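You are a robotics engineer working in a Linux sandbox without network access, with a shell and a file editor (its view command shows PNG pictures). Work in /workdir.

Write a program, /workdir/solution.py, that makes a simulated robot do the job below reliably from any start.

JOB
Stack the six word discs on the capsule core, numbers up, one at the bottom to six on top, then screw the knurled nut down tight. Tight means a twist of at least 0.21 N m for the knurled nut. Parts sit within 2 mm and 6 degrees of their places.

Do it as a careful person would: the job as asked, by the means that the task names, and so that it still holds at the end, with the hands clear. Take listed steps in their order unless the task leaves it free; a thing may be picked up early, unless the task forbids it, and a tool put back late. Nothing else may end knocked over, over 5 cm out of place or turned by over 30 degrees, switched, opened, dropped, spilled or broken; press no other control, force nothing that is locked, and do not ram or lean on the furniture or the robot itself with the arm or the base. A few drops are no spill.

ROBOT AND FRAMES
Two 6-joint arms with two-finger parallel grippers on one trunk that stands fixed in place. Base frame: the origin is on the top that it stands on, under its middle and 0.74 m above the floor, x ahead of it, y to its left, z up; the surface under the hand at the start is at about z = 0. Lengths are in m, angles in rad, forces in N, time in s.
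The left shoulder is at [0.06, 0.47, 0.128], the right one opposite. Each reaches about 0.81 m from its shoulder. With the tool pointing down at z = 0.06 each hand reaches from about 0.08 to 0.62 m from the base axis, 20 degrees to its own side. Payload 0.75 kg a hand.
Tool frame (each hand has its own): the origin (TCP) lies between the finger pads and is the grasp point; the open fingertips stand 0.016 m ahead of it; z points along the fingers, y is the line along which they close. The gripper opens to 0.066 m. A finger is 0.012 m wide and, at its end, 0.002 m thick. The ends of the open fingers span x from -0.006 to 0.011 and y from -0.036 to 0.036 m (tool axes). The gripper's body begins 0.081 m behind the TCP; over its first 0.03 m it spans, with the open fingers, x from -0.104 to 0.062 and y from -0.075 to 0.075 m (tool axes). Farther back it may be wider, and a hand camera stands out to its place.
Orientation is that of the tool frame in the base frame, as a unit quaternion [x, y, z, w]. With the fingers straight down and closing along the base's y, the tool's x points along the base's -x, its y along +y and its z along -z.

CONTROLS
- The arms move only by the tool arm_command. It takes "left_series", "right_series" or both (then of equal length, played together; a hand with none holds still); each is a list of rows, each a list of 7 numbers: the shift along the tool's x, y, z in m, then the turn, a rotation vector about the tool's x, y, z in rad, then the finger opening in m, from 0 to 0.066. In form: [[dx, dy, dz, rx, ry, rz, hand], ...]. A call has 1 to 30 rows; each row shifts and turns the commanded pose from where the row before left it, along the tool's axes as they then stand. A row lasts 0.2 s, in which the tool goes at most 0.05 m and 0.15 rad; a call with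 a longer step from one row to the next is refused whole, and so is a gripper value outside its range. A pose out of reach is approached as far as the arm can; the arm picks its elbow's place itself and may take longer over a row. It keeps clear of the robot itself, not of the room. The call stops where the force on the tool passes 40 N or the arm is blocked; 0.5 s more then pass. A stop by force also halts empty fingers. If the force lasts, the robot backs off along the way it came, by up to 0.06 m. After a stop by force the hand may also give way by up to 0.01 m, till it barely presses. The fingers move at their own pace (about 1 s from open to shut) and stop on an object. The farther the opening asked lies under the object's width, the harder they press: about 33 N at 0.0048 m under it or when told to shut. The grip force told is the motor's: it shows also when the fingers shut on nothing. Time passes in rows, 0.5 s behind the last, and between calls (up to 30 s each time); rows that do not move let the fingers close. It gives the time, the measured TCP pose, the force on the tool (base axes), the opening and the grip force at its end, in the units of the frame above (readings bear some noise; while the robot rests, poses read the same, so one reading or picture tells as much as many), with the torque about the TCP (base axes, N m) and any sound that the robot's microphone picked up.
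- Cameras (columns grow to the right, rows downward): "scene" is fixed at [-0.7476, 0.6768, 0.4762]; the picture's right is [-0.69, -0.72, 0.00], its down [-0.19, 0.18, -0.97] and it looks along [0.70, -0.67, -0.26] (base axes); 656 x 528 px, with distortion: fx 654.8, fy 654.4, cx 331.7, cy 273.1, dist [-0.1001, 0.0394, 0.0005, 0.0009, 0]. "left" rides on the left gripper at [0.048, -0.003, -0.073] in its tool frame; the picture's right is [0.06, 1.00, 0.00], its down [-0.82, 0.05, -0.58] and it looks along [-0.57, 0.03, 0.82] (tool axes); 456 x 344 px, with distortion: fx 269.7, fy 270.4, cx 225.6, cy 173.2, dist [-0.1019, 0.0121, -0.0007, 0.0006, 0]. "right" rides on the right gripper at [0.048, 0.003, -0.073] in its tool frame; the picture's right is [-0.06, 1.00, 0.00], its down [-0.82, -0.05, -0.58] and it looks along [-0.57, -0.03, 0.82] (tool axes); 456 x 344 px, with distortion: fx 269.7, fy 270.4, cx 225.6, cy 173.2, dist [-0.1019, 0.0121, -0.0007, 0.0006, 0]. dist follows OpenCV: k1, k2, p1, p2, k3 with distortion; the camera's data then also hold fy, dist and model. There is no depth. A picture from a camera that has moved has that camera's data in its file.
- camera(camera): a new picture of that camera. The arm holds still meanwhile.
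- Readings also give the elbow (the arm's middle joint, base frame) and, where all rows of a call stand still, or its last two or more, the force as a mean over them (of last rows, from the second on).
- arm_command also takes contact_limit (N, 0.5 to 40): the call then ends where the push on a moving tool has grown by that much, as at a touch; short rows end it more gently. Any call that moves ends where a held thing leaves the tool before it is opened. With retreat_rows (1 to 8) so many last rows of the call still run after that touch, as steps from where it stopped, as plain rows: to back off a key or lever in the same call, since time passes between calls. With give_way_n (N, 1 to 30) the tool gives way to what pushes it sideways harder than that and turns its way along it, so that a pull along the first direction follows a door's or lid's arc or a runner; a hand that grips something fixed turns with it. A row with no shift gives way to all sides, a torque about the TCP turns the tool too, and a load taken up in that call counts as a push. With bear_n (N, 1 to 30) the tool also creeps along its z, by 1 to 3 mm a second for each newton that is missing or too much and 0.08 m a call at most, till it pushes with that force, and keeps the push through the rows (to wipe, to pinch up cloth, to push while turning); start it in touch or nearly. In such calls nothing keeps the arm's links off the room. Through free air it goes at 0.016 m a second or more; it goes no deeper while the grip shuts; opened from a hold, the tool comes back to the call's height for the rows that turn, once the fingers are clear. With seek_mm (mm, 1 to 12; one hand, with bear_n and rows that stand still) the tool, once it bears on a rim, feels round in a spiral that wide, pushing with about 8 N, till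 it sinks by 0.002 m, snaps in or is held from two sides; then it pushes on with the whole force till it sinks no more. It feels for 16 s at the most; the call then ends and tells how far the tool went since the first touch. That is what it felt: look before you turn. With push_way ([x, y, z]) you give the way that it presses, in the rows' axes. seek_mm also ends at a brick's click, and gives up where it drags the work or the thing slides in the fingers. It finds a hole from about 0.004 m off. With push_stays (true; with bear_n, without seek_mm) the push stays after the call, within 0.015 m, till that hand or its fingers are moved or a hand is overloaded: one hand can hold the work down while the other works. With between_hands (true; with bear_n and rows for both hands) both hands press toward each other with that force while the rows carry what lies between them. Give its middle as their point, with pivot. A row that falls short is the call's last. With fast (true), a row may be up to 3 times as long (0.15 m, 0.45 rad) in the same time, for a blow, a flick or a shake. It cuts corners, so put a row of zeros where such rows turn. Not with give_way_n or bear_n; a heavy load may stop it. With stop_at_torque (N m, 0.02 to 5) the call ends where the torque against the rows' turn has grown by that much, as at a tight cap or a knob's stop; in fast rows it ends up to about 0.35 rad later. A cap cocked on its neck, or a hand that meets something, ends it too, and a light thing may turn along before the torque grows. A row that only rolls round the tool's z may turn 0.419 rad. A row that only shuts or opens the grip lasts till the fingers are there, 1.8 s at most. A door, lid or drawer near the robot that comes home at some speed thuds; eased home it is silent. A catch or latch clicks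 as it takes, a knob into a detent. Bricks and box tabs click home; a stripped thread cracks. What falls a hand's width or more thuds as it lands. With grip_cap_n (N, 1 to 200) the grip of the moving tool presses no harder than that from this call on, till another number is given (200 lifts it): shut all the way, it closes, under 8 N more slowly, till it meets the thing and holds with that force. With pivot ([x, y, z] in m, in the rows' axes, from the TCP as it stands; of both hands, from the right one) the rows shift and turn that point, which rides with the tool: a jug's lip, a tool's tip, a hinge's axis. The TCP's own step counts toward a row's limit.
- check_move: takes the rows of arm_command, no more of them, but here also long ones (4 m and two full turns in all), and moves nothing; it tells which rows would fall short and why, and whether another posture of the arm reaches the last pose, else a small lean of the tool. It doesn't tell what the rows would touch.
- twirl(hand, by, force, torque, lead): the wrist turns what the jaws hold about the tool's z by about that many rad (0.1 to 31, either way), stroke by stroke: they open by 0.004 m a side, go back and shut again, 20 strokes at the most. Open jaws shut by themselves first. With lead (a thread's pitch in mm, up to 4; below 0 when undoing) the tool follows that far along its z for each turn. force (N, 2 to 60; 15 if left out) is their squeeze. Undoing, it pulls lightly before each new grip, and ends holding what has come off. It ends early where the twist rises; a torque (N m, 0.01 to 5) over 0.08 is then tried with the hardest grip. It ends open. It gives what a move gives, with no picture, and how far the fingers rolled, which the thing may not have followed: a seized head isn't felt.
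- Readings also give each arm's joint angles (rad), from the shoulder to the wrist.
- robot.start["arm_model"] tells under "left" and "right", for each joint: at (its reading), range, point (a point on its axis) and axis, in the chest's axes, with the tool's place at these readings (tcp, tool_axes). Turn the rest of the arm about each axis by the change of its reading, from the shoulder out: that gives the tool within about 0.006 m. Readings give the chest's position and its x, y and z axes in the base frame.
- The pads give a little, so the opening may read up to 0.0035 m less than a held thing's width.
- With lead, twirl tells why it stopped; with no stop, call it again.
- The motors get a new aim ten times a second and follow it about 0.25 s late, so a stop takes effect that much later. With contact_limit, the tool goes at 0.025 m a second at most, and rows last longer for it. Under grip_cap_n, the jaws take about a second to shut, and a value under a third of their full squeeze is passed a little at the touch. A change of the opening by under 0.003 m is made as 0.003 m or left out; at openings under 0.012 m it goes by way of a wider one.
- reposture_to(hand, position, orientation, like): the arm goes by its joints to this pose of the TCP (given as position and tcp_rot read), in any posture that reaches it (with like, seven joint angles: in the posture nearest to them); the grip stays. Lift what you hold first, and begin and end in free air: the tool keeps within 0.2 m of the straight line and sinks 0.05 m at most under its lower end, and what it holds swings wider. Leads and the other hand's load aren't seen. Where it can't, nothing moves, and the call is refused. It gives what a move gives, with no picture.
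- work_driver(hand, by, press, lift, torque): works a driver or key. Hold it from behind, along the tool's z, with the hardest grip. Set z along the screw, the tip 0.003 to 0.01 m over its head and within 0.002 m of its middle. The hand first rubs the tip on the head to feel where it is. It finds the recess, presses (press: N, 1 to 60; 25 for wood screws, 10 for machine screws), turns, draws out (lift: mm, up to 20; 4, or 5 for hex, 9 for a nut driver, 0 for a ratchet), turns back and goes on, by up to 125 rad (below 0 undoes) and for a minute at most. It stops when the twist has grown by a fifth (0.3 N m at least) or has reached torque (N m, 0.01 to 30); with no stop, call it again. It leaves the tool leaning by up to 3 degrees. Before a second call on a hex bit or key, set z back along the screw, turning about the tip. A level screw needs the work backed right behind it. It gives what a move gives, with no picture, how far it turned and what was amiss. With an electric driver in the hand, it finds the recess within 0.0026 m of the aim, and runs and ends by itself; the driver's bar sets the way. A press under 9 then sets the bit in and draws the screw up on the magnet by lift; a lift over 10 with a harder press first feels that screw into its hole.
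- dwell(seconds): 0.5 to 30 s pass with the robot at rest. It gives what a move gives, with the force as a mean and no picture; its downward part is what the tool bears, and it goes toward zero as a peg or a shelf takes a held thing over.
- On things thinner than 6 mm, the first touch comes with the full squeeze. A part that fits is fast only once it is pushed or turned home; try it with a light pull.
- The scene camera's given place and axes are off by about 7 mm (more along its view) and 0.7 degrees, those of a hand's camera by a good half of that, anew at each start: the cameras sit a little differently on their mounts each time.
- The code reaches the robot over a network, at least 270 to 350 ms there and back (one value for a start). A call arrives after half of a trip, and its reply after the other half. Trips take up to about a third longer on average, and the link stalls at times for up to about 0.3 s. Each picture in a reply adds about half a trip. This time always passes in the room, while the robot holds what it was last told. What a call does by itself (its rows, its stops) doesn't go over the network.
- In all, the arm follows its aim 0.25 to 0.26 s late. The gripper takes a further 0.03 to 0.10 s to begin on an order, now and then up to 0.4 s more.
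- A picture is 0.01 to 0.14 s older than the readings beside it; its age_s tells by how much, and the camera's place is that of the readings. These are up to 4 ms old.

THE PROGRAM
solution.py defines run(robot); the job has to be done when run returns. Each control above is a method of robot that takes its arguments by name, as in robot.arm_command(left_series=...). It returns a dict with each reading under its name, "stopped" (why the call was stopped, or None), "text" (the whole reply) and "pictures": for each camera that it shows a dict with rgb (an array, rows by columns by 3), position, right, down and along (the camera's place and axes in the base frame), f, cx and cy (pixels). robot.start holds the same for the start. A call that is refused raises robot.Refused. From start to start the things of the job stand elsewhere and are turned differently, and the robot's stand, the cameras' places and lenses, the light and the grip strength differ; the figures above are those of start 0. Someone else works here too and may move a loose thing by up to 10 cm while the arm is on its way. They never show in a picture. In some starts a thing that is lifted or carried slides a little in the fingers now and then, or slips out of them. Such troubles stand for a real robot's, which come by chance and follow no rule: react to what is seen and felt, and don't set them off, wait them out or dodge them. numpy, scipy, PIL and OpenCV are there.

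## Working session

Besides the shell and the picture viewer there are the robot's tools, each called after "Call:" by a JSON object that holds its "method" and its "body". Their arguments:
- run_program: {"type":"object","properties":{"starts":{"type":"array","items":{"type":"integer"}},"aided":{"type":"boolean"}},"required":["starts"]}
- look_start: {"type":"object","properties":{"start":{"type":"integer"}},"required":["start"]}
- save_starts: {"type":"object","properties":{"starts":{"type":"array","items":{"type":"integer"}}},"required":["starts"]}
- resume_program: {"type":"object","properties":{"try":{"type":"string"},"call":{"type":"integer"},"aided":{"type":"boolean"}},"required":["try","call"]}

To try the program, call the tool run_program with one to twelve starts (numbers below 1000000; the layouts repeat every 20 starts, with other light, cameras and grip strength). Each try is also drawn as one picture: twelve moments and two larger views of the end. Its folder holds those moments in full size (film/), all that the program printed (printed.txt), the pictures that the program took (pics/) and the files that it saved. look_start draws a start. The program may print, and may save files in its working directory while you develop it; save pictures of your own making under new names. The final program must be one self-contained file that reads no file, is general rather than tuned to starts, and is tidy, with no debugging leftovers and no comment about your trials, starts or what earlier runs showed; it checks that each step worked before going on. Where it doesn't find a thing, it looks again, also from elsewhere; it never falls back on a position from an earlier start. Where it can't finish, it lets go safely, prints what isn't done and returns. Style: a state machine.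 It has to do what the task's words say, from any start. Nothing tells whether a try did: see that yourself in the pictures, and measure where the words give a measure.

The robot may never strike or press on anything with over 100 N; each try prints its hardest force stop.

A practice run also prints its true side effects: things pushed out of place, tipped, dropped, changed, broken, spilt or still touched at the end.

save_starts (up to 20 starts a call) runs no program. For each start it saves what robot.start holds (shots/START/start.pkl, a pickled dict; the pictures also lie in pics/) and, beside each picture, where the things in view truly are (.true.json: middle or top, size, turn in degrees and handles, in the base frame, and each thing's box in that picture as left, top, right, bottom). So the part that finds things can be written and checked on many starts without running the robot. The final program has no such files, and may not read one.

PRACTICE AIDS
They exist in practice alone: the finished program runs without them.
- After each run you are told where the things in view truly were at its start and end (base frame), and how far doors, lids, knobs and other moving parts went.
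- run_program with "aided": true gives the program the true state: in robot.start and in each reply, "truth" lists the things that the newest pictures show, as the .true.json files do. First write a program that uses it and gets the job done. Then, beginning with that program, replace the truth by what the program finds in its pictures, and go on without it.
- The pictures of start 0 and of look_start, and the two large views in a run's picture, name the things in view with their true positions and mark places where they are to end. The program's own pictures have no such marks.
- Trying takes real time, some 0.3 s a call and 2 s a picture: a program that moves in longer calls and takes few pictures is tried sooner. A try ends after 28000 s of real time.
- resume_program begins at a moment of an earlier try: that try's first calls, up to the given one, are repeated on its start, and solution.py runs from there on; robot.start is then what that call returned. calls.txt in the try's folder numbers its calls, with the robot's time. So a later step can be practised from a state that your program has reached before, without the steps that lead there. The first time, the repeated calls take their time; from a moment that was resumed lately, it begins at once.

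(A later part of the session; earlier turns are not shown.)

```bash
cd /workdir && cat src/40_job.py
```

```text
# ---------------------------------------------------------------- the job

class State(Enum):
    PREPARE = auto()
    FIND_CORE = auto()
    FIND_PART = auto()
    PICK = auto()
    TURN_OVER = auto()
    CARRY = auto()
    ALIGN = auto()
    THREAD_DISC = auto()
    SEAT_NUT = auto()
    RUN_DOWN = auto()
    TIGHTEN = auto()
    INSPECT = auto()
    SET_DOWN = auto()
    RECOVER = auto()
    FINISH = auto()
    END = auto()


class Job:
    """The state machine. Each state does its step, checks it and gives the next state."""

    def __init__(self, robot):
        self.robot = robot
        self.arms, self.arm, self.lean = [], None, 0.0
        self.holder, self.viewed = None, None     # the holder's pose; the arm and lean that measured it
        self.sightings, self.hints = [], []       # parts seen so far; places worth a look
        self.refuted = []                         # places where a close look did not find the part
        self.part, self.tries = 1, 0              # the part that is due; failed tries at it
        self.target, self.held = None, None       # its pose where it lies; in the tool frame
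        self.overturned = False                   # whether its underside is up
        self.yaws = []                            # turns of the hand with which it could not be taken
        self.approaches, self.places = 0, []      # its failed approaches; where parts were taken
        self.strokes, self.twists = 0, []         # strokes at the nut; twists that it has taken
        self.tops, self.done = [], False          # the nut's heights at each grip; whether it is tight

    @property
    def shape(self):
        return shape_of(self.part, self.overturned)

    def run(self):
        steps = {
            State.PREPARE: self.prepare,
            State.FIND_CORE: self.find_core,
            State.FIND_PART: self.find_part,
            State.PICK: self.pick,
            State.TURN_OVER: self.turn_over,
            State.CARRY: self.carry,
            State.ALIGN: self.align,
            State.THREAD_DISC: self.thread_disc,
            State.SEAT_NUT: self.seat_nut,
            State.RUN_DOWN: self.run_down,
            State.TIGHTEN: self.tighten,
            State.INSPECT: self.inspect,
            State.SET_DOWN: self.set_down,
            State.RECOVER: self.recover,
            State.FINISH: self.finish,
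        }
        state = State.PREPARE
        while state is not State.END:
            try:
                state = steps[state]()
            except (Trouble, self.robot.Refused) as trouble:
                print(f"{state.name}, {part_name(self.part)}: {trouble}")
                self.tries += 1
                state = State.RECOVER if self.tries < MOST_TRIES else State.FINISH

    # ------------------------------------------------------------ finding things

    def prepare(self):
        """Draw both hands back from the leaflet and to their sides, where they overlook the table."""
        self.arms = self.arms or [Arm(self.robot, side) for side in ("left", "right")]
        for arm in self.arms:
            self.arm = arm
            x, y, z = arm.pose.position
            arm.go(Pose(np.array([min(x, PARKING[0]), y, max(z, PARKING[2])]), arm.pose.axes))
            arm.park()
        return State.FIND_CORE

    def find_core(self):
        pictures = [arm.look() for arm in self.arms]
        fits = [find_holder(picture) for picture in pictures]
        for arm, position in self.sweep():
            if any(fits):
                break
            fits = [find_holder(self.look_from(arm, position))]
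        if not any(fits):
            raise Trouble("the core's holder is nowhere to be seen")
        self.holder = max(filter(None, fits), key=lambda fit: fit.support * fit.visible).pose
        for picture in pictures:
            self.note(picture)
        return State.FIND_PART

    def find_part(self):
        """Look about until two views agree on where the part lies, then choose the arm for it."""
        sweep, followed = self.sweep(), []
        while (sighting := self.confirmed_sighting()) is None:
            hints = self.hints + [seen.pose.position for seen in reversed(self.sightings) if seen.part == self.part]
            hints = [hint for hint in hints if all(flat_distance(hint, other) > 0.03 for other in followed)]
            if hints and len(followed) < 6:
                followed.append(hints[0])
                views = self.views_of(hints[0])
            elif sweep:
                views = [sweep.pop(0)]
            else:
                self.refuted = []
                raise Trouble("it is nowhere to be seen")
            for arm, position in views:
                self.note(self.look_from(arm, position))
        self.target, self.hints = sighting.pose, []
        for _ in range(2):
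            leans = {arm: self.lean_for(arm) for arm in self.arms}
            self.use(min(self.arms, key=lambda arm: leans[arm] - 0.05 * (arm is self.arm)))
            self.lean = leans[self.arm]
            if self.viewed != (self.arm, self.lean):
                picture = self.view_core()
                self.plumb(picture)
                self.note(picture)
        return State.PICK

    def sweep(self):
        """Viewpoints that together cover the table, as pairs of an arm and a position; other ones at each try."""
        return [(arm, np.array([(0.22, 0.18, 0.25)[self.tries % 3], y * arm.outward, 0.2]))
                for arm in sorted(self.arms, key=lambda arm: arm is not self.arm)
                for y in np.linspace(0.02, 0.47, 7)]

    def views_of(self, point):
        """Two viewpoints that look inward onto a place, clear of the robot and of where the leaflet may stand."""
        arm = self.arm if point[1] * self.arm.outward > -0.03 else self.arms[int(point[1] < 0)]
        ys = min(point[1] * arm.outward, 0.44) + np.array([0.07, 0.0])
        xs = np.clip(point[0], np.interp(ys, VIEW_YS, NEAREST_VIEW_XS), 0.26)
        return [(arm, np.array([x, y * arm.outward, 0.17])) for x, y in zip(xs, ys)]

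    def look_from(self, arm, position):
        self.use(arm)
        arm.travel(Pose(position, arm.stance()))
        return arm.look()

    def use(self, arm):
        if arm is not self.arm:
            self.arm.park()
            self.arm = arm

    def behind_core(self, picture):
        """The pixels taken by the fingers, by the holder, and by the core and what is on it."""
        solids = HOLDER_SOLIDS + [prism(0.018, 0.012, CORE_TIP)]
        return picture.fingers | picture.mask([self.holder.place(solid) for solid in solids], 2)

    def note(self, picture):
        found = [seen for seen in find_parts(picture, self.behind_core(picture), self.part)
                 if flat_distance(seen.pose.position, self.holder.position) > 0.02]
        self.sightings += found
        return found

    def confirmed_sighting(self):
        """The latest sighting of the part that a view from elsewhere bears out, or None."""
        sightings = [seen for seen in self.sightings if seen.part == self.part
                     and sum(flat_distance(seen.pose.position, place) < 0.03 for place in self.refuted) < 2]
        for seen in reversed(sightings):
            if any(np.linalg.norm(other.eye - seen.eye) > 0.04
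                   and np.linalg.norm(other.pose.position - seen.pose.position) < 0.025 for other in sightings):
                return seen
        return None

    def forget(self, place):
        self.sightings = [seen for seen in self.sightings
                          if seen.part != self.part or flat_distance(seen.pose.position, place) > 0.04]
        self.hints.append(place)

    def lean_for(self, arm):
        """The least lean of the tool with which this arm reaches both the part and the core."""
        places = (self.target.position + UP * 0.03, self.holder.position * [1, 1, 0] + UP * 0.075)
        for lean in np.arange(0, MOST_LEAN, 0.04):
            if all(arm.chain.stretch(Pose(place, arm.stance(lean))) < EASY_STRETCH for place in places):
                return float(lean)
        return MOST_LEAN

    def view_core(self):
        """Look at the core from above and measure its holder afresh; gives the picture."""
        arm = self.arm
        for aside, height in np.roll([(0.03, 0.11), (0.0, 0.14), (0.05, 0.13)], -self.tries, axis=0):
            arm.travel(Pose(self.holder.position * [1, 1, 0] + [0, aside * arm.outward, height], arm.stance(self.lean)))
            picture = arm.look()
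            fit = find_holder(picture, self.stack_top() + self.shape.height, self.holder)
            if fit:
                self.level(picture, fit.pose)
                return picture
        raise Trouble("the core's holder does not show from above")

    def level(self, picture, holder):
        """Learn the hand's lean from the holder as this picture shows it."""
        arm = self.arm
        self.holder, self.viewed = arm.level(holder), (arm, self.lean)
        picture.camera, picture.tool = arm.pose.carry(arm.mount), arm.pose

    def plumb(self, picture):
        """Let the top of the stack tell the holder's lean, as the stack hides ever more of the holder."""
        holder = self.part > 3 and plumb_holder(picture, self.holder, self.stack_top())
        if holder:
            self.level(picture, holder)

    def track_holder(self, picture, cover, search):
        """Refit the holder, of which the stack and this solid hide some."""
        fit = fit_holder(picture, self.holder, self.stack_top(), [cover], 0.0005, search)
        if fit.support < 0.42:
            raise Trouble("the core's holder does not show clearly")
        self.holder = Pose(fit.pose.position, self.holder.axes)

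    def stack_top(self):
        """The height on which the part that is due will rest."""
        return CORE_SEAT + DISC.height * (self.part - 1)

    # ------------------------------------------------------------ fetching a part

    def pick(self):
        arm, hold = self.arm, NUT_HOLD if self.part == NUT else POST_HOLD
        arm.opening = PICK_OPENING
        arm.travel(self.grasp(arm.stance(self.lean), hold, UP * (0.07 - self.target.position[2])))
        picture = arm.look()
        self.recognise(picture)
        self.lean = max(self.lean, self.lean_for(arm))
        if self.part != NUT and self.target.position[2] < self.holder.position[2] + 0.013:
            hold = TABLE_HOLD
        self.yaws.append(0.0 if hold is POST_HOLD and not self.yaws else self.free_yaw(picture, hold))
        self.take(arm, self.shape, turn(UP * self.yaws[-1]) @ arm.stance(self.lean), hold, UP)
        self.held, self.yaws = arm.pose.relative(self.target), []
        self.places.append(self.target.position)
        self.track_held(arm.look())
        return State.CARRY

    def free_yaw(self, picture, hold):
        """The turn of the hand that is within reach, leaves the fingers the most room and is unlike those that failed.

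        It mostly swings the camera's bracket toward the robot, away from the leaflet.
        """
        arm, place = self.arm, self.target.place(-UP * self.shape.height)

        def cost(yaw):
            stretch = arm.chain.stretch(self.grasp(turn(UP * yaw) @ arm.stance(self.lean), hold, UP * 0.02))
            return (crowding(picture, place, yaw) + 0.02 * abs(yaw) + 50 * max(0.0, stretch - EASY_STRETCH)
                    + 0.15 * sum(np.cos(yaw - failed) ** 8 for failed in self.yaws))

        return min(-arm.outward * np.radians(np.arange(-40, 140, 10)), key=cost)

    def grasp(self, stance, hold, offset=0.0):
        """The tool's pose with the target at this place in the fingers, or so far off it."""
        return Pose(self.target.position + offset - stance @ hold, stance)

    def take(self, arm, shape, stance, hold, way):
        """Steer the open fingers around the target by sight, coming from this direction, and shut them."""
        def grasp(distance=0.0):
            return self.grasp(stance, hold, way * distance)

        def check(distance, slack):
            miss = arm.pose.position - grasp(distance).position
            bearing = arm.force @ way > BEARING_FORCE
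            if np.linalg.norm(np.cross(miss, way)) > slack or miss @ way > (0.004 if bearing else 2 * slack):
                raise Trouble("something is in the fingers' way")

        short = FINGERTIP - hold[2] + 0.006
        arm.go(grasp(0.035), grasp(short), pace=0.012)
        check(short, 0.01)
        self.track_target(arm.look(), shape, 0.008)
        arm.go(grasp(), pace=0.006)
        arm.settle(grasp().position, 0.0012, 0.0015)
        self.track_target(arm.look(), shape, 0.004)
        if not arm.settle(grasp().position, 0.0012, 0.0015):
            arm.settle(grasp().position, 0.003, 0.0025)
        check(0.0, 0.004)
        arm.grip(0.0, grip_cap_n=FULL_SQUEEZE)
        self.forget(self.target.position)
        if not arm.grips(shape):
            raise Trouble(f"the fingers shut to {arm.gap * 1000:.0f} mm")

    def recognise(self, picture):
        """Make sure from close by that the target is the part that is due, and see which side is up."""
        expected = self.target.position
        self.forget(expected)
        nearest = identify(picture, expected, self.behind_core(picture), 0.015, self.part, LEAST_SUPPORT)
        for seen in self.note(picture) + [nearest]:
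            if seen and seen.part == self.part and flat_distance(seen.pose.position, expected) < 0.035:
                self.target, self.overturned = seen.pose, seen.overturned
                return
        self.refuted.append(expected)
        raise Trouble("it does not show where it was seen before")

    def turn_over(self):
        """Hold the part out sideways, and let the other hand take it from its other side."""
        giver, taker = self.arm, self.arms[self.arm is self.arms[0]]
        shape, hold = shape_of(self.part), NUT_HOLD if self.part == NUT else POST_HOLD
        giver.turn_sideways(giver.stance(np.pi / 2))
        giver.go(Pose(MEETING, giver.stance(np.pi / 2)))
        self.track_held(giver.look())
        shown = giver.pose.carry(self.held)
        self.target = shown.carry(Pose(-UP * self.shape.height, np.diag([1.0, -1.0, -1.0])))
        stance = taker.stance(np.pi / 2) @ turn(UP * -taker.outward * np.pi / 2)
        taker.opening = PICK_OPENING
        taker.turn_sideways(stance)
        taker.go(self.grasp(stance, hold, stance @ [0.04, 0, -0.105]))
        for locate, distance in ((find_offered, 0.05), (fit_offered, 0.04), (fit_offered, 0.035)):
            fit = locate(taker.look(), shape, self.target)
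            if fit.support < LEAST_SUPPORT:
                raise Trouble("it does not show to the other hand")
            self.target = fit.pose
            stance = swing_onto(-stance[:, 2], self.target.axes[:, 2]) @ stance
            taker.go(self.grasp(stance, hold, -stance[:, 2] * distance), pace=0.015)
        self.take(taker, shape, stance, hold, -stance[:, 2])
        self.arm, self.lean, self.overturned = taker, 0.0, False
        self.held = taker.pose.relative(self.target)
        self.part_hands()
        taker.travel(taker.beside_meeting())
        self.track_held(taker.look())
        return State.SET_DOWN

    def part_hands(self):
        """Open the hand that has met the working one, and draw it away."""
        for arm in self.arms:
            if arm is not self.arm and arm.sideways:
                arm.grip(WIDE_OPEN)
                arm.park()

    def track_target(self, picture, shape, search):
        fit = fit_part(picture, shape, self.target, picture.fingers, search, search, 0.05)
        if fit.support < LEAST_SUPPORT:
            raise Trouble("it does not show under the fingers")
        self.target = fit.pose

    def track_held(self, picture):
        """Measure how the part lies in the fingers; gives the solid that it fills."""
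        fit = fit_held(picture, self.shape, self.arm.pose.carry(self.held))
        if not self.gripping() or fit.support < LEAST_SUPPORT:
            raise Trouble("it does not show between the fingers")
        self.held = self.arm.pose.relative(fit.pose)
        return fit.pose.place(self.shape.solid)

    def gripping(self):
        return self.arm.grips(self.shape)

    def carrying(self, underside):
        """The tool's pose that holds the part level, with the middle of its underside at this place."""
        stance = self.arm.stance(self.lean)
        axes = swing_onto(stance @ self.held.axes[:, 2], UP) @ stance
        return Pose(underside + UP * self.shape.height - axes @ self.held.position, axes)

    def aim(self):
        """Where the part's underside is to meet the core's tip; each failed approach tries farther aside."""
        offset = self.arm.pose.axes @ (HELD_OFFSET * [1, self.arm.outward, 1])
        aside = turn(UP * 2.4 * self.approaches) @ [0.00015 * self.approaches, 0, 0]
        return self.holder.place(UP * CORE_TIP) + offset + aside

    def over_tip(self, height):
        return self.carrying(self.aim() + UP * height)

    def off_tip(self):
        """The way from the core's tip to the middle of the held part's underside."""
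        return self.arm.pose.carry(self.held).place(-UP * self.shape.height) - self.aim()

    def placeable(self):
        """Whether the hand can hold the part level over the core; for the nut, with the tool upright."""
        hover = self.over_tip(0.01)
        return (slant(-hover.axes) < (0.06 if self.part == NUT else MOST_LEAN + 0.1)
                and self.arm.chain.stretch(hover) < LONGEST_STRETCH)

    def measure(self, search):
        """Measure the held part and the core's holder in one picture."""
        picture = self.arm.look()
        self.track_holder(picture, self.track_held(picture), search)

    def carry(self):
        self.approaches = 0
        if self.overturned:
            return State.TURN_OVER
        if self.placeable():
            self.arm.travel(self.over_tip(0.026))
            self.measure(0.015)
        return State.ALIGN if self.placeable() else State.SET_DOWN

    def align(self):
        """Bring the part level to just above the tip, and see there how it lies to it."""
        self.arm.go(self.over_tip(0.022), self.over_tip(0.015), pace=0.008)
        for height in (0.013, 0.009) if self.part == NUT else (0.011, 0.006):
            self.lower_over_tip(height)
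            self.measure(0.008)
        if np.linalg.norm(self.off_tip()[:2]) > 0.003:
            return self.realign("the hand does not keep it over the core")
        if slant(self.arm.pose.carry(self.held).axes) > 0.07:
            return self.realign("it hangs askew in the fingers")
        return State.SEAT_NUT if self.part == NUT else State.THREAD_DISC

    def realign(self, reason):
        self.approaches += 1
        if self.approaches >= MOST_APPROACHES or not self.placeable():
            raise Trouble(reason)
        return State.ALIGN

    def lower_over_tip(self, height):
        """Steer the part down until it is at this height over the tip, or touches."""
        slack, guided = (0.0012, 0.002) if self.part == NUT else (0.0007, -0.0015)
        for count in range(40):
            miss = self.off_tip()
            if miss[2] < height or self.arm.force[2] > (TOUCH_FORCE if miss[2] < 0.0025 else PRESSING_FORCE):
                return
            entered = miss[2] < guided
            centred = np.hypot(miss[0], miss[1]) < slack + 0.15 * max(miss[2], 0) + 0.0001 * max(count - 15, 0)
            step = 0.0007 if -0.0015 < miss[2] < 0.002 else 0.0017
            self.arm.nudge(-miss * [1, 1, 0] * (not entered) - UP * step * (entered or centred))
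        raise Trouble("the hand does not come to rest over the core")

    def thread_disc(self):
        """Slide the disc down the core and let go as low as the fingertips allow."""
        arm = self.arm
        self.lower_over_tip(-0.004)
        self.measure(0.004)
        miss = self.off_tip()
        if miss[2] > -0.003 or np.linalg.norm(miss[:2]) > 0.006 or slant(arm.pose.carry(self.held).axes) > 0.2:
            return self.realign("it catches on the core's tip")
        arm.nudge(UP * min(self.stack_top() + 0.006 - CORE_TIP, miss[2]) - miss, 3)
        self.release()
        return State.INSPECT

    def release(self):
        self.held = None
        self.arm.grip(WIDE_OPEN)

    def set_down(self):
        """Lay the part on a free piece of the table, to take it anew."""
        self.tries += 1
        self.lay_down()
        return State.FIND_PART if self.tries < MOST_TRIES else State.FINISH

    def lay_down(self):
        """Choose a spot that is within reach, far from the other parts and seen to be bare, and let go on it."""
        arm, core, picture = self.arm, self.holder.position, self.arm.look()
        taken = [core] + self.places + [seen.pose.position for seen in self.sightings]
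        spots = [np.array([x, y, core[2]]) for x in np.arange(0.12, 0.21, 0.02) for y in np.arange(-0.34, 0.35, 0.02)]
        for hand, lean in ((arm, self.lean), (self.arms[int(core[1] < 0)], 0.0)):
            spots = [spot for spot in spots
                     if hand.chain.stretch(Pose(spot + UP * 0.03, hand.stance(lean))) < EASY_STRETCH - 0.01]
        spot = max(spots, key=lambda spot: min(0.08, *(flat_distance(spot, other) for other in taken))
                   - 0.01 * flat_distance(spot, core)
                   - 0.05 * (crowding(picture, spot, 0.0) + crowding(picture, spot, np.pi / 2)))
        arm.travel(self.carrying(spot + UP * 0.02))
        arm.go(self.carrying(spot + UP * 0.004), pace=0.006)
        arm.settle(self.carrying(spot).position, 0.01, 0.001)
        self.release()
        self.hints = [spot]

    # ------------------------------------------------------------ the nut

    def seat_nut(self):
        """Set the nut on the core's tip and start its thread. If it has not caught, it wanders as it turns.

        The core is loose in its socket and would come up with the nut, so the nut is not lifted again.
        """
        try:
            for attempt in range(MOST_SEATINGS):
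                self.centre_on_tip()
                if attempt:
                    self.arm.feel_for_hole()
                    self.centre_on_tip()
                self.strokes, self.twists, start = 0, [], self.arm.angles[5]
                state = self.stroke()
                self.measure(0.008)
                if np.linalg.norm(self.off_tip()[:2]) < 0.0032 + 0.0004 * attempt:
                    return state
                self.arm.roll(start - self.arm.angles[5], 0.3, grip_cap_n=FULL_SQUEEZE)
            raise Trouble("its thread does not catch")
        finally:
            self.held = None

    def centre_on_tip(self):
        for approach in range(MOST_APPROACHES):
            self.lower_over_tip(-0.003)
            self.measure(0.006)
            miss = self.off_tip() * [1, 1, 0]
            if np.linalg.norm(miss) < 0.0015 + 0.0003 * approach:
                return
            self.arm.nudge(UP * 0.001 - miss)
        raise Trouble("it does not sit on the core's tip")

    def stroke(self):
        """Turn the nut as far as the wrist goes, pressing on it while the thread starts."""
        self.strokes += 1
        press = {"bear_n": 3} if self.strokes <= 2 else {}
        stop = self.arm.roll(WRIST_SWING - self.arm.angles[5], 0.3, stop_at_torque=SEATING_TWIST,
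                             grip_cap_n=LIGHT_SQUEEZE, **press)
        return State.TIGHTEN if stop else State.RUN_DOWN

    def run_down(self):
        if self.strokes >= MOST_STROKES:
            self.strokes = 0
            raise Trouble("it turns on without seating")
        self.regrip_nut(LIGHT_SQUEEZE)
        return self.stroke()

    def tighten(self):
        """Turn in small steps with the hardest grip, until the twist is there or the fingers wander.

        On the knurl the fingers slip and catch by turns, so a weak grip needs a longer way.
        """
        arm = self.arm
        self.regrip_nut(FULL_SQUEEZE)
        start, readings, twist = arm.pose.position, [0.0], 0.0
        while len(readings) < 30 and twist < AIMED_TWIST and flat_distance(arm.pose.position, start) < 0.0025:
            stop = arm.roll(0.03, rest=2)
            readings.append(arm.moment[2] - WRIST_FRICTION)
            twist = max(twist, np.mean(readings[-2:]))
            if stop:
                break
        if twist < SEATING_TWIST:
            return State.RUN_DOWN
        self.twists.append(twist)
        if len(self.twists) % 4 and (len(self.twists) < 2 or max(self.twists) < AIMED_TWIST):
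            return State.TIGHTEN
        self.release()
        return State.INSPECT

    def regrip_nut(self, squeeze):
        """Open, swing the wrist back, centre the fingers on the nut by sight and shut them."""
        arm, place = self.arm, self.arm.pose.position
        arm.grip(WIDE_OPEN)
        arm.settle(place, 0.005, 0.005)
        stop = arm.roll(-WRIST_SWING - arm.angles[5])
        if stop:
            raise Trouble(stop)
        nut = self.nut_on_core(arm.look())
        if nut is None:
            raise Trouble("it does not show on the core")
        self.tops.append(nut.position[2] - self.holder.position[2])
        goal = np.r_[(nut.position - arm.pose.axes[:, 0] * 0.001)[:2], self.holder.position[2] + SCREWING_HEIGHT]
        if not (arm.settle(goal, 0.0012, 0.002) or arm.settle(goal, 0.002, 0.003)):
            raise Trouble("the fingers do not come to rest around it")
        arm.grip(0.0, grip_cap_n=squeeze)
        if not self.gripping():
            raise Trouble(f"the fingers shut to {arm.gap * 1000:.0f} mm")

    def nut_on_core(self, picture):
        """The pose of the nut's top if the picture shows it on the core, else None."""
        top = self.holder.place(UP * (NUT_STARTED + NUT_SEATED) / 2)
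        fit = fit_part(picture, NUT_TOP, upright(top), picture.fingers, 0.007, 0.008)
        if fit.support < LEAST_SUPPORT or read_face(picture, fit.pose, picture.fingers).printed:
            return None
        self.track_holder(picture, fit.pose.place(prism(DISC.radius, -0.02, 0.0)), 0.005)
        return fit.pose

    # ------------------------------------------------------------ checks and troubles

    def inspect(self):
        """See what is on top of the core, and go on from there."""
        picture = self.view_core()
        if self.part == NUT:
            return self.inspect_nut(picture)
        top = self.holder.place(UP * (self.stack_top() + DISC.height))
        hidden = behind_shaft(picture, self.holder, self.stack_top() + DISC.height)
        fit = fit_part(picture, DISC, upright(top), hidden, 0.004, 0.012, 0.05)
        face = read_face(picture, fit.pose, hidden)
        if fit.support > LEAST_SUPPORT and face.printed and (disc_by_colour(face.colour) or GREY_DISC) == self.part:
            if fit.pose.position[2] > top[2] + 0.008:
                raise Trouble("it hangs high on the core")
            self.part, self.tries, self.hints, self.refuted, self.yaws = self.part + 1, 0, [], [], []
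        else:
            self.note(picture)
        self.plumb(picture)
        return State.FIND_PART

    def inspect_nut(self, picture):
        nut = self.nut_on_core(picture)
        if nut is None:
            self.plumb(picture)
            self.note(picture)
            return State.FIND_PART
        self.done = max(self.twists, default=0.0) >= TIGHT_TWIST and min(self.tops[-3:]) < NUT_STARTED - 0.0025
        self.tries += 1
        if self.tries >= MOST_TRIES or (self.done and max(self.twists) > TIGHT_TWIST + 0.03):
            return State.FINISH
        place = self.holder.place(UP * SCREWING_HEIGHT)
        self.arm.go(Pose(place + UP * 0.035, self.arm.stance()), Pose(place, self.arm.stance()), pace=0.01)
        return State.RUN_DOWN

    def recover(self):
        """Keep a part that is still in the fingers; otherwise let go and take stock."""
        if self.holder is None:
            return State.PREPARE
        self.part_hands()
        if self.held is not None and self.gripping():
            return State.CARRY if self.tries % 3 else State.SET_DOWN
        self.hints.insert(0, self.arm.pose.position)
        self.arm.grip(max(self.arm.opening, PICK_OPENING))
        self.arm.rise()
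        self.release()
        return State.INSPECT

    def finish(self):
        """Let go of everything, draw the hand clear and tell what is left undone."""
        try:
            self.part_hands()
            if self.held is not None and self.gripping():
                self.lay_down()
            if self.arm:
                self.release()
                self.arm.park()
        except (Trouble, self.robot.Refused) as trouble:
            print(f"The hand could not be drawn clear: {trouble}")
        if self.done:
            print(f"Done: six discs are stacked and the nut has taken a twist of about {max(self.twists):.2f} N m.")
        else:
            left = [f"stacking disc {disc}" for disc in range(self.part, NUT)] + ["screwing the knurled nut down tight"]
            print("Not done:", ", ".join(left))
        return State.END


def run(robot):
    Job(robot).run()
```

```bash
cd /workdir && cat src/20_vision.py | head -420
```

```text
# ---------------------------------------------------------------- pictures

class Picture:
    """A hand camera's picture, with the poses of the camera and the tool when it was taken."""

    def __init__(self, data, camera, tool, gap):
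        self.image = np.asarray(data["rgb"], np.float32)
        self.crisp = self.image - cv2.GaussianBlur(self.image, (0, 0), 3.0)
        self.focal = np.array([data["f"], data.get("fy", data["f"])], float)
        self.centre = np.array([data["cx"], data["cy"]], float)
        self.lens = np.array(data.get("dist", np.zeros(5)), float)
        self.camera, self.tool, self.gap = camera, tool, gap
        brightness = self.image.mean(axis=2)
        bright = brightness > 0.65 * np.percentile(brightness, 90)
        self.white = np.median(self.image[bright], axis=0)
        self.level = float(self.white.mean())
        self.grain = float(np.percentile(np.linalg.norm(self.crisp[bright], axis=1), 30))
        self.fingers = self.mask([])
        for side in (1, -1):
            a, b, c, d = self.project(tool.place(finger_outline(gap, side)))
            wedge = np.array([b + 900 * unit(a - b), b, c, c + 900 * unit(d - c)])
            cv2.fillConvexPoly(self.fingers, np.round(wedge).astype(np.int32), 1)
        self.fingers = cv2.dilate(self.fingers, np.ones((7, 7), np.uint8))

    def project(self, points):
        local = self.camera.local(points)
        depth = np.maximum(local[..., 2], 0.01)
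        x, y = np.clip(local[..., 0] / depth, -1.5, 1.5), np.clip(local[..., 1] / depth, -1.5, 1.5)
        k1, k2, p1, p2, k3 = self.lens
        r = x * x + y * y
        gain = 1 + r * (k1 + r * (k2 + r * k3))
        u = x * gain + 2 * p1 * x * y + p2 * (r + 2 * x * x)
        v = y * gain + p1 * (r + 2 * y * y) + 2 * p2 * x * y
        return np.stack([u, v], axis=-1) * self.focal + self.centre

    def pixel_size(self, point):
        return float(self.camera.local(point)[2] / self.focal[0])

    def sample(self, pixels, crisp=False):
        """The colours at these pixels; if crisp, less the soft shading around them."""
        grid = pixels.astype(np.float32).reshape(pixels.shape[0], -1, 2)
        source = self.crisp if crisp else self.image
        values = cv2.remap(source, grid, None, cv2.INTER_LINEAR, borderMode=cv2.BORDER_REPLICATE)
        return values.reshape(pixels.shape[:-1] + (3,))

    def mask(self, solids, margin=0):
        """The pixels that these convex solids cover."""
        covered = np.zeros(self.image.shape[:2], np.uint8)
        for solid in solids:
            hull = cv2.convexHull(np.round(self.project(solid) * 16).astype(np.int32))
            cv2.fillConvexPoly(covered, hull, 1, shift=4)
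        return cv2.dilate(covered, np.ones((2 * margin + 1,) * 2, np.uint8))

    def shows(self, pixels, hidden):
        """Which of these pixels lie in the picture and outside the mask."""
        height, width = hidden.shape
        u, v = np.round(pixels[..., 0]).astype(int), np.round(pixels[..., 1]).astype(int)
        inside = (u > 2) & (u < width - 3) & (v > 2) & (v < height - 3)
        return inside & (hidden[np.clip(v, 0, height - 1), np.clip(u, 0, width - 1)] == 0)

    def outline(self, pose, solid, spacing=2.5):
        """Points on a convex solid's outline, in its own frame, with their outward normals."""
        pixels = self.project(pose.place(solid))
        first = cv2.convexHull(pixels.astype(np.float32), returnPoints=False).ravel()
        second = np.roll(first, -1)
        sides = pixels[second] - pixels[first]
        lengths = np.maximum(np.linalg.norm(sides, axis=1), 1e-6)
        ends = np.cumsum(lengths)
        along = np.linspace(0, ends[-1], int(np.clip(ends[-1] / spacing, 24, 200)), endpoint=False)
        side = np.searchsorted(ends, along, side="right")
        share = (1 - (ends[side] - along) / lengths[side])[:, None]
        normals = unit(sides[side][:, ::-1] * [1, -1])
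        return solid[first[side]] * (1 - share) + solid[second[side]] * share, normals

    def edges(self, pixels, normals, reach, polarity):
        """The offset of the edge along each normal, and its contrast.

        Polarity 1 asks for an edge that is brighter outside, -1 darker outside, 0 for any.
        """
        steps = np.arange(-reach - 1.5, reach + 1.51, 0.5)
        lines = pixels[:, None] + steps[None, :, None] * normals[:, None]
        sideways = normals[:, None, ::-1] * [1, -1]
        profile = sum(self.sample(lines + shift * sideways) for shift in (-1, 0, 1)) / 3
        change, steps = profile[:, 3:] - profile[:, :-3], (steps[3:] + steps[:-3]) / 2
        polarity = np.broadcast_to(polarity, len(pixels))[:, None]
        slope = np.where(polarity == 0, np.linalg.norm(change, axis=2) / np.sqrt(3),
                         change.mean(axis=2) * polarity)
        peaks = (slope[:, 1:-1] >= slope[:, :-2]) & (slope[:, 1:-1] >= slope[:, 2:])
        merit = np.where(peaks, slope[:, 1:-1], 0) * np.exp(-0.5 * (steps[1:-1] / reach) ** 2)
        best, rows = merit.argmax(axis=1) + 1, np.arange(len(pixels))
        before, peak, after = (slope[rows, best + k] for k in (-1, 0, 1))
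        fraction = (after - before) / np.maximum(2 * (2 * peak - before - after), 1e-6)
        contrast = np.where(merit.max(axis=1) > 0, peak, 0) / self.level
        return steps[best] + 0.5 * np.clip(fraction, -1, 1), contrast

    def plan_view(self, z, cell, hidden):
        """The picture laid out on the level z: its points, their colours and which are seen."""
        x, y, height = self.camera.position - z * UP
        span = 1.35 * height
        xs = np.arange(max(WORK_AREA[0], x - span), min(WORK_AREA[1], x + span), cell)
        ys = np.arange(max(WORK_AREA[2], y - span), min(WORK_AREA[3], y + span), cell)
        points = np.stack(np.broadcast_arrays(xs[None], ys[:, None], z), axis=-1)
        pixels = self.project(points)
        seen = self.shows(pixels, hidden) & (np.hypot(points[..., 0] - x, points[..., 1] - y) < span)
        return points, self.sample(pixels), seen


def camera_pose(data):
    return Pose(np.array(data["position"]), proper(np.array([data["right"], data["down"], data["along"]]).T))


def finger_outline(gap, side):
    return (FINGER_OUTLINE + [0, gap / 2, 0]) * [1, side, 1]


def strongest(score, least, spacing, most):
    """The row and column of the highest local peaks of a score map."""
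    peaks = (score >= cv2.dilate(score, np.ones((spacing, spacing), np.uint8))) & (score > least)
    return sorted(zip(*np.nonzero(peaks)), key=lambda cell: -score[cell])[:most]


@dataclass
class Fit:
    pose: Pose
    support: float   # the share of the visible outline that lies on an edge
    visible: float   # the share of the outline that is in view


def slide_onto_edges(picture, pose, contour, reach):
    """Shift a model across the view to where most of its outline lies on edges."""
    points, normals, polarity, _ = contour(pose)
    if len(points) < 12:
        return pose
    pixels = picture.project(pose.place(points))
    steps = np.arange(-reach, reach + 0.1, 1.5)
    shifts = np.stack(np.meshgrid(steps, steps), axis=-1).reshape(-1, 1, 2)
    change = picture.sample(pixels + shifts + 1.5 * normals) - picture.sample(pixels + shifts - 1.5 * normals)
    slope = np.where(polarity == 0, np.linalg.norm(change, axis=2) / np.sqrt(3), change.mean(axis=2) * polarity)
    best = shifts[np.tanh(slope / (0.15 * picture.level)).mean(axis=1).argmax(), 0]
    shift = picture.camera.axes[:, :2] @ best * picture.pixel_size(pose.position)
    return Pose(pose.position + shift, pose.axes)


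def fit_contour(picture, pose, contour, reaches, shift_slack, turn_slack, least_contrast):
    """Move a model until its outline lies on the picture's edges.

    contour(pose) gives the visible outline's points, normals and polarities, and its share of
    the whole. The slacks tell how far the model may plausibly be from the pose given.
    """
    guess = pose
    stiffness = 1 / np.r_[np.broadcast_to(shift_slack, 3), np.broadcast_to(turn_slack, 3)] ** 2
    for reach in reaches:
        points, normals, polarity, visible = contour(pose)
        if len(points) < 12:
            return Fit(pose, 0.0, 0.0)
        pixels = picture.project(pose.place(points))
        offsets, contrast = picture.edges(pixels, normals, reach, polarity)
        targets = pixels + offsets[:, None] * normals
        trust = np.clip(contrast / least_contrast - 0.7, 0, 1)
        for _ in range(4):
            world = pose.place(points)
            pixels = picture.project(world)
            miss = ((targets - pixels) * normals).sum(axis=1)
            slopes = np.stack([((picture.project(world + 1e-5 * axis) - pixels) * normals).sum(axis=1) / 1e-5
                               for axis in np.eye(3)], axis=1)
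            slopes = np.hstack([slopes, np.cross(world - pose.position, slopes)])
            weights = trust / (1 + (miss / (0.25 * reach)) ** 2)
            drift = np.r_[pose.position - guess.position, turn_vector(pose.axes @ guess.axes.T)]
            step = np.linalg.solve(slopes.T @ (slopes * weights[:, None]) + np.diag(stiffness),
                                   slopes.T @ (weights * miss) - stiffness * drift)
            pose = Pose(pose.position + step[:3], turn(step[3:]) @ pose.axes)
    return Fit(pose, float(np.mean((contrast > least_contrast) & (np.abs(miss) < 0.9))), visible)


# ---------------------------------------------------------------- what the pictures show

def fit_fingers(picture):
    """Where the fingertips, and so the tool, truly are in the picture."""
    def contour(pose):
        points, normals = [], []
        for side in (1, -1):
            corners = finger_outline(picture.gap, side)
            pixels = picture.project(pose.place(corners))
            for k in range(3):
                share = np.linspace(0.14, 0.86, 16)[:, None]
                points.append(corners[k] * (1 - share) + corners[k + 1] * share)
                normals.append(np.tile(unit(pixels[k + 1] - pixels[k])[::-1] * [-side, side], (16, 1)))
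        return np.vstack(points), np.vstack(normals), np.ones(96), 1.0

    fits = []
    for farther in (0.0, -0.005, 0.005, -0.01, 0.01):
        guess = Pose(picture.tool.position + farther * picture.camera.axes[:, 2], picture.tool.axes)
        guess = slide_onto_edges(picture, guess, contour, 30)
        fits.append(fit_contour(picture, guess, contour, (7, 5, 3, 2, 2), 0.01, 0.008, 0.08))
    return max(fits, key=lambda fit: fit.support)


def fit_holder(picture, pose, top, covers, turn_slack, search):
    """Fit the core's holder, which is stacked up to the height top; covers are solids in front of it."""
    def contour(pose):
        hidden = picture.fingers | picture.mask(covers + [pose.place(prism(DISC.radius, CORE_SEAT, top))], 4)
        solids = [pose.place(solid) for solid in HOLDER_SOLIDS]
        body = picture.mask(solids)
        collar = picture.mask(solids[1:] + [pose.place(prism(SHAFT_RADIUS, 0, CORE_TIP, 12))], 2)
        pieces, whole = [], 0
        for solid, polarity in [(s, 1) for s in HOLDER_SOLIDS] + [(b, -1) for b in HOLDER_BOLTS]:
            points, normals = picture.outline(pose, solid)
            pixels = picture.project(pose.place(points))
            beside = np.clip(pixels + 2 * normals, 3, np.array(body.shape[::-1]) - 4)
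            outer = picture.shows(beside, body if polarity > 0 else collar)
            keep = outer & picture.shows(pixels, hidden)
            pieces.append((points[keep], normals[keep], np.full(keep.sum(), polarity)))
            whole += outer.sum()
        points, normals, polarity = (np.concatenate(column) for column in zip(*pieces))
        return points, normals, polarity, len(points) / max(whole, len(points), 1)

    pose = slide_onto_edges(picture, pose, contour, search / picture.pixel_size(pose.position))
    return fit_contour(picture, pose, contour, (7, 5, 3, 2, 2), 0.02, turn_slack, 0.05)


def holder_guesses(picture):
    """Rough poses of dark things that are shaped like the holder."""
    cell = 0.002
    points, colours, seen = picture.plan_view(0.008, cell, picture.fingers)
    darkness = (np.clip((0.5 - colours.mean(axis=2) / picture.level) / 0.12, -1, 1) * seen).astype(np.float32)
    x, y = np.meshgrid(np.arange(-30, 31) * cell, np.arange(-30, 31) * cell)
    yaws, scores = np.radians(np.arange(0, 180, 12)), []
    for yaw in yaws:
        across, along = x * np.cos(yaw) + y * np.sin(yaw), y * np.cos(yaw) - x * np.sin(yaw)
        beyond = np.minimum(np.hypot(x, y) - 0.026, np.maximum(abs(across) - 0.012, abs(along) - 0.044))
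        inner, outer = (beyond < -0.001) & (np.hypot(x, y) > 0.019), (beyond > 0.004) & (beyond < 0.012)
        scores.append(cv2.filter2D(darkness, -1, inner / inner.sum() - outer / outer.sum(),
                                   borderType=cv2.BORDER_CONSTANT))
    scores = np.array(scores)
    return [upright(points[peak] * [1, 1, 0], yaws[scores[:, peak[0], peak[1]].argmax()])
            for peak in strongest(scores.max(axis=0), 0.8, 15, 4)]


def find_holder(picture, top=CORE_SEAT, known=None):
    """The best fit of the holder, or None; near a place where it is known to be, less has to show."""
    fits = []
    for guess in holder_guesses(picture) + [known] * bool(known):
        fit = fit_holder(picture, guess, top, [], (0.03, 0.03, 0.2), 0.012)
        fit = fit_holder(picture, fit.pose, top, [], (0.03, 0.03, 0.1), 0.0)
        expected = known and flat_distance(fit.pose.position, known.position) < 0.025
        if (fit.support > (0.62 if expected else 0.7) and fit.visible > (0.45 if expected else 0.6)
                and abs(fit.pose.position[2]) < 0.04 and slant(fit.pose.axes) < 0.2):
            fits.append(fit)
    return max(fits, key=lambda fit: fit.support * fit.visible, default=None)


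def plumb_holder(picture, pose, top):
    """Refit the holder, taking its lean from the top disc of a stack of this height; None if that does not show."""
    middle, pivot, eye = pose.place(UP * top), pose.place(UP * 0.008), picture.camera.position
    disc = fit_part(picture, DISC, Pose(middle, pose.axes), behind_shaft(picture, pose, top), 0.005, 0.003)
    sight = disc.pose.position - eye
    swing = swing_onto(pose.axes[:, 2], unit(eye + sight * (middle - eye)[2] / sight[2] - pivot))
    fit = fit_holder(picture, Pose(pivot + swing @ (pose.position - pivot), swing @ pose.axes), top, [],
                     (0.015, 0.015, 0.1), 0.0)
    return fit.pose if min(disc.support, fit.support) > LEAST_SUPPORT else None


def behind_shaft(picture, holder, top):
    """The pixels taken by the fingers and by the core's shaft above this height."""
    return picture.fingers | picture.mask([holder.place(prism(SHAFT_RADIUS, top, CORE_TIP, 12))], 2)


def part_contour(picture, shape, pose, hidden):
    """The rims of a part's face, and the far edges of its walls where these show."""
    points, normals = picture.outline(pose, prism(shape.radius, shape.bevel - shape.height, -shape.bevel))
    wall = points[:, 2] < -shape.bevel - 0.001
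    pieces = [picture.outline(pose, ring(shape.radius, -shape.bevel)), (points[wall], normals[wall]),
              picture.outline(pose, ring(shape.inner))]
    if shape is DISC:
        points, normals = picture.outline(pose, ring(shape.inner, -shape.height))
        sight = pose.local(picture.camera.position) - points
        through = np.linalg.norm((points + sight * shape.height / sight[:, 2:])[:, :2], axis=1) < shape.inner
        pieces.append((points[through], normals[through]))
    points, normals = (np.concatenate(column) for column in zip(*pieces))
    keep = picture.shows(picture.project(pose.place(points)), hidden)
    return points[keep], normals[keep], np.zeros(keep.sum()), keep.mean()


def search_part(picture, shape, pose, hidden, across, along, grain=0.8):
    """Try a part within these distances across and along the line of sight.

    Gives the best place at each distance from the camera, the best of them first.
    """
    points, normals, _, visible = part_contour(picture, shape, pose, hidden)
    if len(points) < 12:
        return [Fit(pose, 0.0, 0.0)]
    size, sight = picture.pixel_size(pose.position), unit(pose.position - picture.camera.position)
    middle = picture.project(pose.position)
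    spokes = picture.project(pose.place(points)) - middle
    distance = np.linalg.norm(pose.position - picture.camera.position)
    step = max(grain, across / size / 12)
    steps = np.arange(-int(across / size / step), int(across / size / step) + 1) * step
    shifts, fits = np.stack(np.meshgrid(steps, steps), axis=-1).reshape(-1, 1, 2), []
    for farther in np.linspace(-along, along, 2 * int(along / distance * np.abs(spokes).max() / grain) + 3):
        pixels = middle + spokes * distance / (distance + farther) + shifts
        inner, on, outer = (picture.sample(pixels + offset * normals, True) for offset in (-1.2, 0, 1.2))
        contrast = (cv2.blur(outer - inner, (3, 1)) ** 2).sum(axis=2)
        if shape.bevel:
            contrast += 2 * ((outer + inner - 2 * on) ** 2).sum(axis=2)
        score = np.tanh(np.sqrt(contrast) / (0.035 * picture.level + 6 * picture.grain)).mean(axis=1)
        shift = picture.camera.axes[:, :2] @ shifts[score.argmax(), 0] * size * (1 + farther / distance)
        fits.append(Fit(Pose(pose.position + sight * farther + shift, pose.axes), float(score.max()), visible))
    return sorted(fits, key=lambda fit: -fit.support)


def fit_part(picture, shape, pose, hidden, across, along, turn_slack=0.01):
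    """Fit a disc or the nut near this pose of its face. A bevel shows as a glint rather than an edge."""
    guesses = [fit.pose for fit in search_part(picture, shape, pose, hidden, across, along)[:3]]
    if shape.bevel:
        size = picture.pixel_size(guesses[0].position)
        return search_part(picture, shape, guesses[0], hidden, 1.6 * size, 8 * size, 0.2)[0]
    return max((fit_contour(picture, guess, lambda pose: part_contour(picture, shape, pose, hidden),
                            (2, 1.5, 1.5), 0.003, turn_slack, 0.02) for guess in guesses + [pose]),
               key=lambda fit: fit.support)


def fit_swung(picture, shape, pose, swings, search):
    """The best fit of a part that may be turned from this pose by any of these rotation vectors."""
    fits = [fit_part(picture, shape, Pose(pose.position, turn(swing) @ pose.axes), picture.fingers, search, search, 0.1)
            for swing in swings]
    return max(fits, key=lambda fit: fit.support - 0.2 * np.linalg.norm(turn_vector(fit.pose.axes @ pose.axes.T)))


def fit_held(picture, shape, pose):
    """Fit a part in the fingers, where it may have slid, or swung about the line of the pinch."""
    fit = fit_part(picture, shape, pose, picture.fingers, 0.003, 0.003, 0.1)
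    if fit.support > CLEAR_SUPPORT:
        return fit
    swung = fit_swung(picture, shape, pose, np.outer(np.linspace(-0.4, 0.4, 5), picture.tool.axes[:, 1]), 0.009)
    return swung if swung.support > fit.support + 0.03 else fit


@dataclass
class Face:
    colour: np.ndarray   # against the table's white
    printed: bool
    holed: bool


def read_face(picture, pose, hidden):
    """What the round face at this pose looks like."""
    pixels = picture.project(pose.place(np.array([ring(radius) for radius in np.linspace(0.0058, 0.0118, 6)])))
    seen = picture.shows(pixels, hidden)
    if seen.mean() < 0.2:
        return Face(np.zeros(3), False, False)
    colours = picture.sample(pixels) / picture.white
    shade = colours.mean(axis=2)
    middle = (picture.sample(picture.project(pose.place(ring(0.0022)))) / picture.white).mean(axis=1)
    detail = np.abs(shade - (np.roll(shade, 3, axis=1) + np.roll(shade, -3, axis=1)) / 2)
    chroma = np.ptp(colours[seen], axis=1)
    colour = np.median(colours[seen][chroma >= np.median(chroma)], axis=0)
    least = np.interp(np.linalg.norm(pose.position - picture.camera.position), PRINT_DISTANCES, LEAST_PRINT)
    return Face(colour, bool(np.percentile(detail[seen], 80) > least * max(colour.mean(), 0.05)),
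                bool(np.mean(middle < 0.75 * shade[0]) > 0.5))


def stands_alone(picture, pose, colour, hidden):
    """Whether a nut of this colour at this pose is a thing of its own.

    A drawing has lines around it, and a corner of the stand is as dark as much of its surroundings.
    """
    around = (picture.mask([pose.place(prism(0.024, -0.016, 0.002))])
              > (picture.mask([pose.place(prism(0.0155, -0.0145, 0.0))], 3) | hidden))
    detail = np.linalg.norm(cv2.GaussianBlur(picture.crisp, (0, 0), 0.7), axis=2)
    return (around.sum() > 20 and np.percentile(detail[around], 75) < 0.05 * picture.level
            and max(colour.max(), np.percentile(picture.image[around], 25) / picture.level) > 0.45)


def disc_by_colour(colour):
    """The number of the coloured disc that has this colour; None for a grey."""
    hue, saturation, _ = cv2.cvtColor(np.float32([[colour]]), cv2.COLOR_RGB2HSV)[0, 0]
    if saturation < 0.2:
        return None
    return min(DISC_HUES, key=lambda disc: abs(wrap(np.radians(hue - DISC_HUES[disc]))))


def round_spots(picture, hidden):
    """Rough poses of whatever is round and about as wide as a disc, best first."""
    cell = float(np.clip(0.005 * (picture.camera.position[2] - SEARCH_LEVEL), 0.0008, 0.0014))
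    points, colours, seen = picture.plan_view(SEARCH_LEVEL, cell, hidden)
    colours = cv2.GaussianBlur(colours / picture.level, (0, 0), 0.8)
    dx, dy = (cv2.Sobel(colours, cv2.CV_32F, *order, scale=0.125) for order in ((1, 0), (0, 1)))
    weight = (seen / ((dx * dx + dy * dy).sum(axis=2) + 0.025 ** 2)).astype(np.float32)
    cosine, sine = (dx * dx - dy * dy).sum(axis=2) * weight, (2 * dx * dy).sum(axis=2) * weight
    half = int(0.021 / cell)
    x, y = np.meshgrid(np.arange(-half, half + 1) * cell, np.arange(-half, half + 1) * cell)
    radii, scores, bearing = np.arange(0.0125, 0.0181, 0.0011), [], 2 * np.arctan2(y, x)
    for radius in radii:
        band = np.exp(-0.5 * ((np.hypot(x, y) - radius) / 0.0006) ** 2)
        scores.append(sum(cv2.filter2D(field, -1, band * wave / band.sum(), borderType=cv2.BORDER_CONSTANT)
                          for field, wave in ((cosine, np.cos(bearing)), (sine, np.sin(bearing)))))
    return [points[peak] for peak in strongest(np.max(scores, axis=0), 0.25, int(0.016 / cell), 14)]


def find_offered(picture, shape, expected):
    """Fit a part that the other hand holds out; the two arms' readings may disagree by centimetres."""
    table, view = upright(MEETING * [1, 1, 0] + UP * SEARCH_LEVEL), copy(picture)
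    view.camera = table.carry(expected.relative(picture.camera))
    spots = [expected.place(table.local(spot)) for spot in round_spots(view, picture.fingers)]
    fits = [fit_part(picture, shape, Pose(spot, expected.axes), picture.fingers, 0.004, 0.035, 0.1)
            for spot in [expected.position] + spots]
    return max(fits, key=lambda fit: fit.support * fit.visible
               - 20 * np.sum((fit.pose.position - expected.position) ** 2))


def fit_offered(picture, shape, pose):
    """Refit a part that the other hand holds out, with the way that it faces."""
    for step, search in ((0.16, 0.015), (0.08, 0.004)):
        swings = [np.zeros(3)] + [sign * step * axis for axis in pose.axes.T[:2] for sign in (1, -1)]
        fit = fit_swung(picture, shape, pose, swings, search)
        pose = fit.pose
    return fit
```

```bash
cd /workdir && cat src/20_vision.py | tail -n +421; cat dev/rs.sh dev/p14.py dev/z3.py; ls dev
```

```text
def crowding(picture, place, yaw):
    """How much of the room is dark, and so taken, that the fingers need beside a part at this place."""
    spots = np.array([[side * reach, aside, 0.0] for side in (1, -1)
                      for reach in np.arange(0.018, 0.042, 0.002) for aside in np.arange(-0.014, 0.015, 0.002)])
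    weights = np.exp(-np.hypot(abs(spots[:, 0]) - 0.026, spots[:, 1]) / 0.008)
    pixels = picture.project(upright(place, yaw).place(spots))
    dark = picture.sample(pixels).mean(axis=1) < 0.42 * picture.level
    return np.average(np.where(picture.shows(pixels, picture.fingers), dark, 0.1), weights=weights)


@dataclass
class Sighting:
    part: int
    pose: Pose
    overturned: bool
    eye: np.ndarray


def identify(picture, point, hidden, across, due, nut_support):
    """The disc or nut whose upper face lies about this far across the view from a point, or None.

    A grey face with a hole is the underside of the nut once that is due, and the grey disc before.
    """
    eye = picture.camera.position
    depth = 0.17 * np.linalg.norm(point - eye)
    fit = fit_part(picture, DISC, upright(point), hidden, across, depth)
    face = read_face(picture, fit.pose, hidden)
    grey_disc = due != NUT and fit.support > 0.7 and (face.printed or face.holed)
    part = disc_by_colour(face.colour) or (GREY_DISC if grey_disc else NUT)
    overturned = face.holed and due == NUT if part == NUT else not face.printed
    shape = shape_of(part, overturned)
    if part == NUT:
        fit = fit_part(picture, shape, upright(point), hidden, max(across, 0.008), depth)
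        face = read_face(picture, fit.pose, hidden)
        likely = face.holed if overturned else fit.support > nut_support and not (face.printed or face.holed)
        if not likely or not stands_alone(picture, fit.pose, face.colour, hidden):
            return None
    underside = fit.pose.position[2] - shape.height
    if fit.support < LEAST_SUPPORT or fit.visible < 0.6 or face.colour.max() < 0.15 or not -0.02 < underside < 0.045:
        return None
    return Sighting(part, fit.pose, overturned, eye)


def find_parts(picture, hidden, due):
    """Sightings of the discs and the nut that the picture shows."""
    found = [identify(picture, point, hidden, 0.002, due, 0.82) for point in round_spots(picture, hidden)]
    return [sighting for sighting in found if sighting]
# usage: rs.sh RUN CALL SIDE [script]
python dev/mkres.py $1 $2 && echo "SIDE='$3'" >> dev/res.py && python dev/build.py dev/res.py ${4:-dev/p14.py}
def run(robot):
    j=resumed(robot,SIDE); a=j.arm; first=j.part
    j.prepare=lambda: State.RECOVER
    fp=j.find_part
    j.find_part=lambda: fp() if j.part==first else State.FINISH
    j.run()
import glob,re,sys
import numpy as np
for f in sorted(sum((glob.glob(f'/workdir/runs/{a}*/trace.txt') for a in sys.argv[1:]),[])):
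    L=open(f).read().split('\n'); on=False; out=[]; R=[]; a0=None; g=None
    for l in L:
        if l.startswith('== TIGHTEN'): on=True
        if not on: continue
        m=re.search(r'nut \[[^]]*\] y(-?\d+).*core \[[^]]*\] y(-?\d+)',l)
        if m:
            a=int(m[1])-int(m[2]); a0=a if a0 is None else a0
            if len(R)>2:
                r=np.array(R); out.append('(%d|%d)'%(np.convolve(r,np.ones(2)/2,'valid').max(),np.convolve(r,np.ones(4)/4,'valid').max()))
            R=[]; out.append('%d'%((a0-a+180)%360-180))
        m=re.search(r'roll q7.*M \[\s*(\S+)\s+(\S+)\s+(\S+?)\.?\]',l)
        if m: R.append(float(m[3]))
        m=re.search(r'grip 0 gap \S+ force (\S+)',l)
        if m: g=m[1]
    print(f.split('/')[-2],g,' '.join(out))
a1.py
a2.py
a3.py
a4.py
a5.py
a6.py
a7.py
base.py
build.py
c1.py
c2.py
c3.py
c4.py
c5.py
c6.py
c7.py
ed.py
f1.py
f2.py
f3.py
f4.py
f5.py
f6.py
f7.py
faces.pkl
g1.py
g2.py
h2.py
h3.py
h4.py
hold4.pkl
k1.py
k2.py
k3.py
k4.py
k5.py
k6.py
kin.py
lay.py
lg.py
lib.py
m.png
m1.png
m2.png
mkres.py
mont.py
n1.py
n2.py
n3.py
p1.py
p10.py
p11.py
p12.py
p13.py
p14.py
p15.py
p16.py
p17.py
p18.py
p2.py
p3.py
p4.py
p5.py
p6.py
p7.py
p8.py
p9.py
pnp4.pkl
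q1.py
q2.py
q3.py
q4.py
r1.py
rb.sh
res.py
rows.pkl
rs.sh
s1.py
s2.py
s3.py
s4.py
sc0.png
sc12.png
sc16.png
sc4.png
sc8.png
seat.pkl
seat.py
seat2.py
shots.py
spots.pkl
sum.sh
t1.py
t2.py
t3.py
t4.py
tail.py
trace.py
v1.py
v2.py
vis.py
w1.pkl
w1.py
w10.py
w11.py
w12.pkl
w12.py
w13.py
w2.py
w3.pkl
w3.py
w4.py
w5.py
w6.py
w7.py
w8.py
w9.pkl
w9.py
x1.py
y1.py
y2.py
y3.py
z1.py
z2.py
z3.py
```

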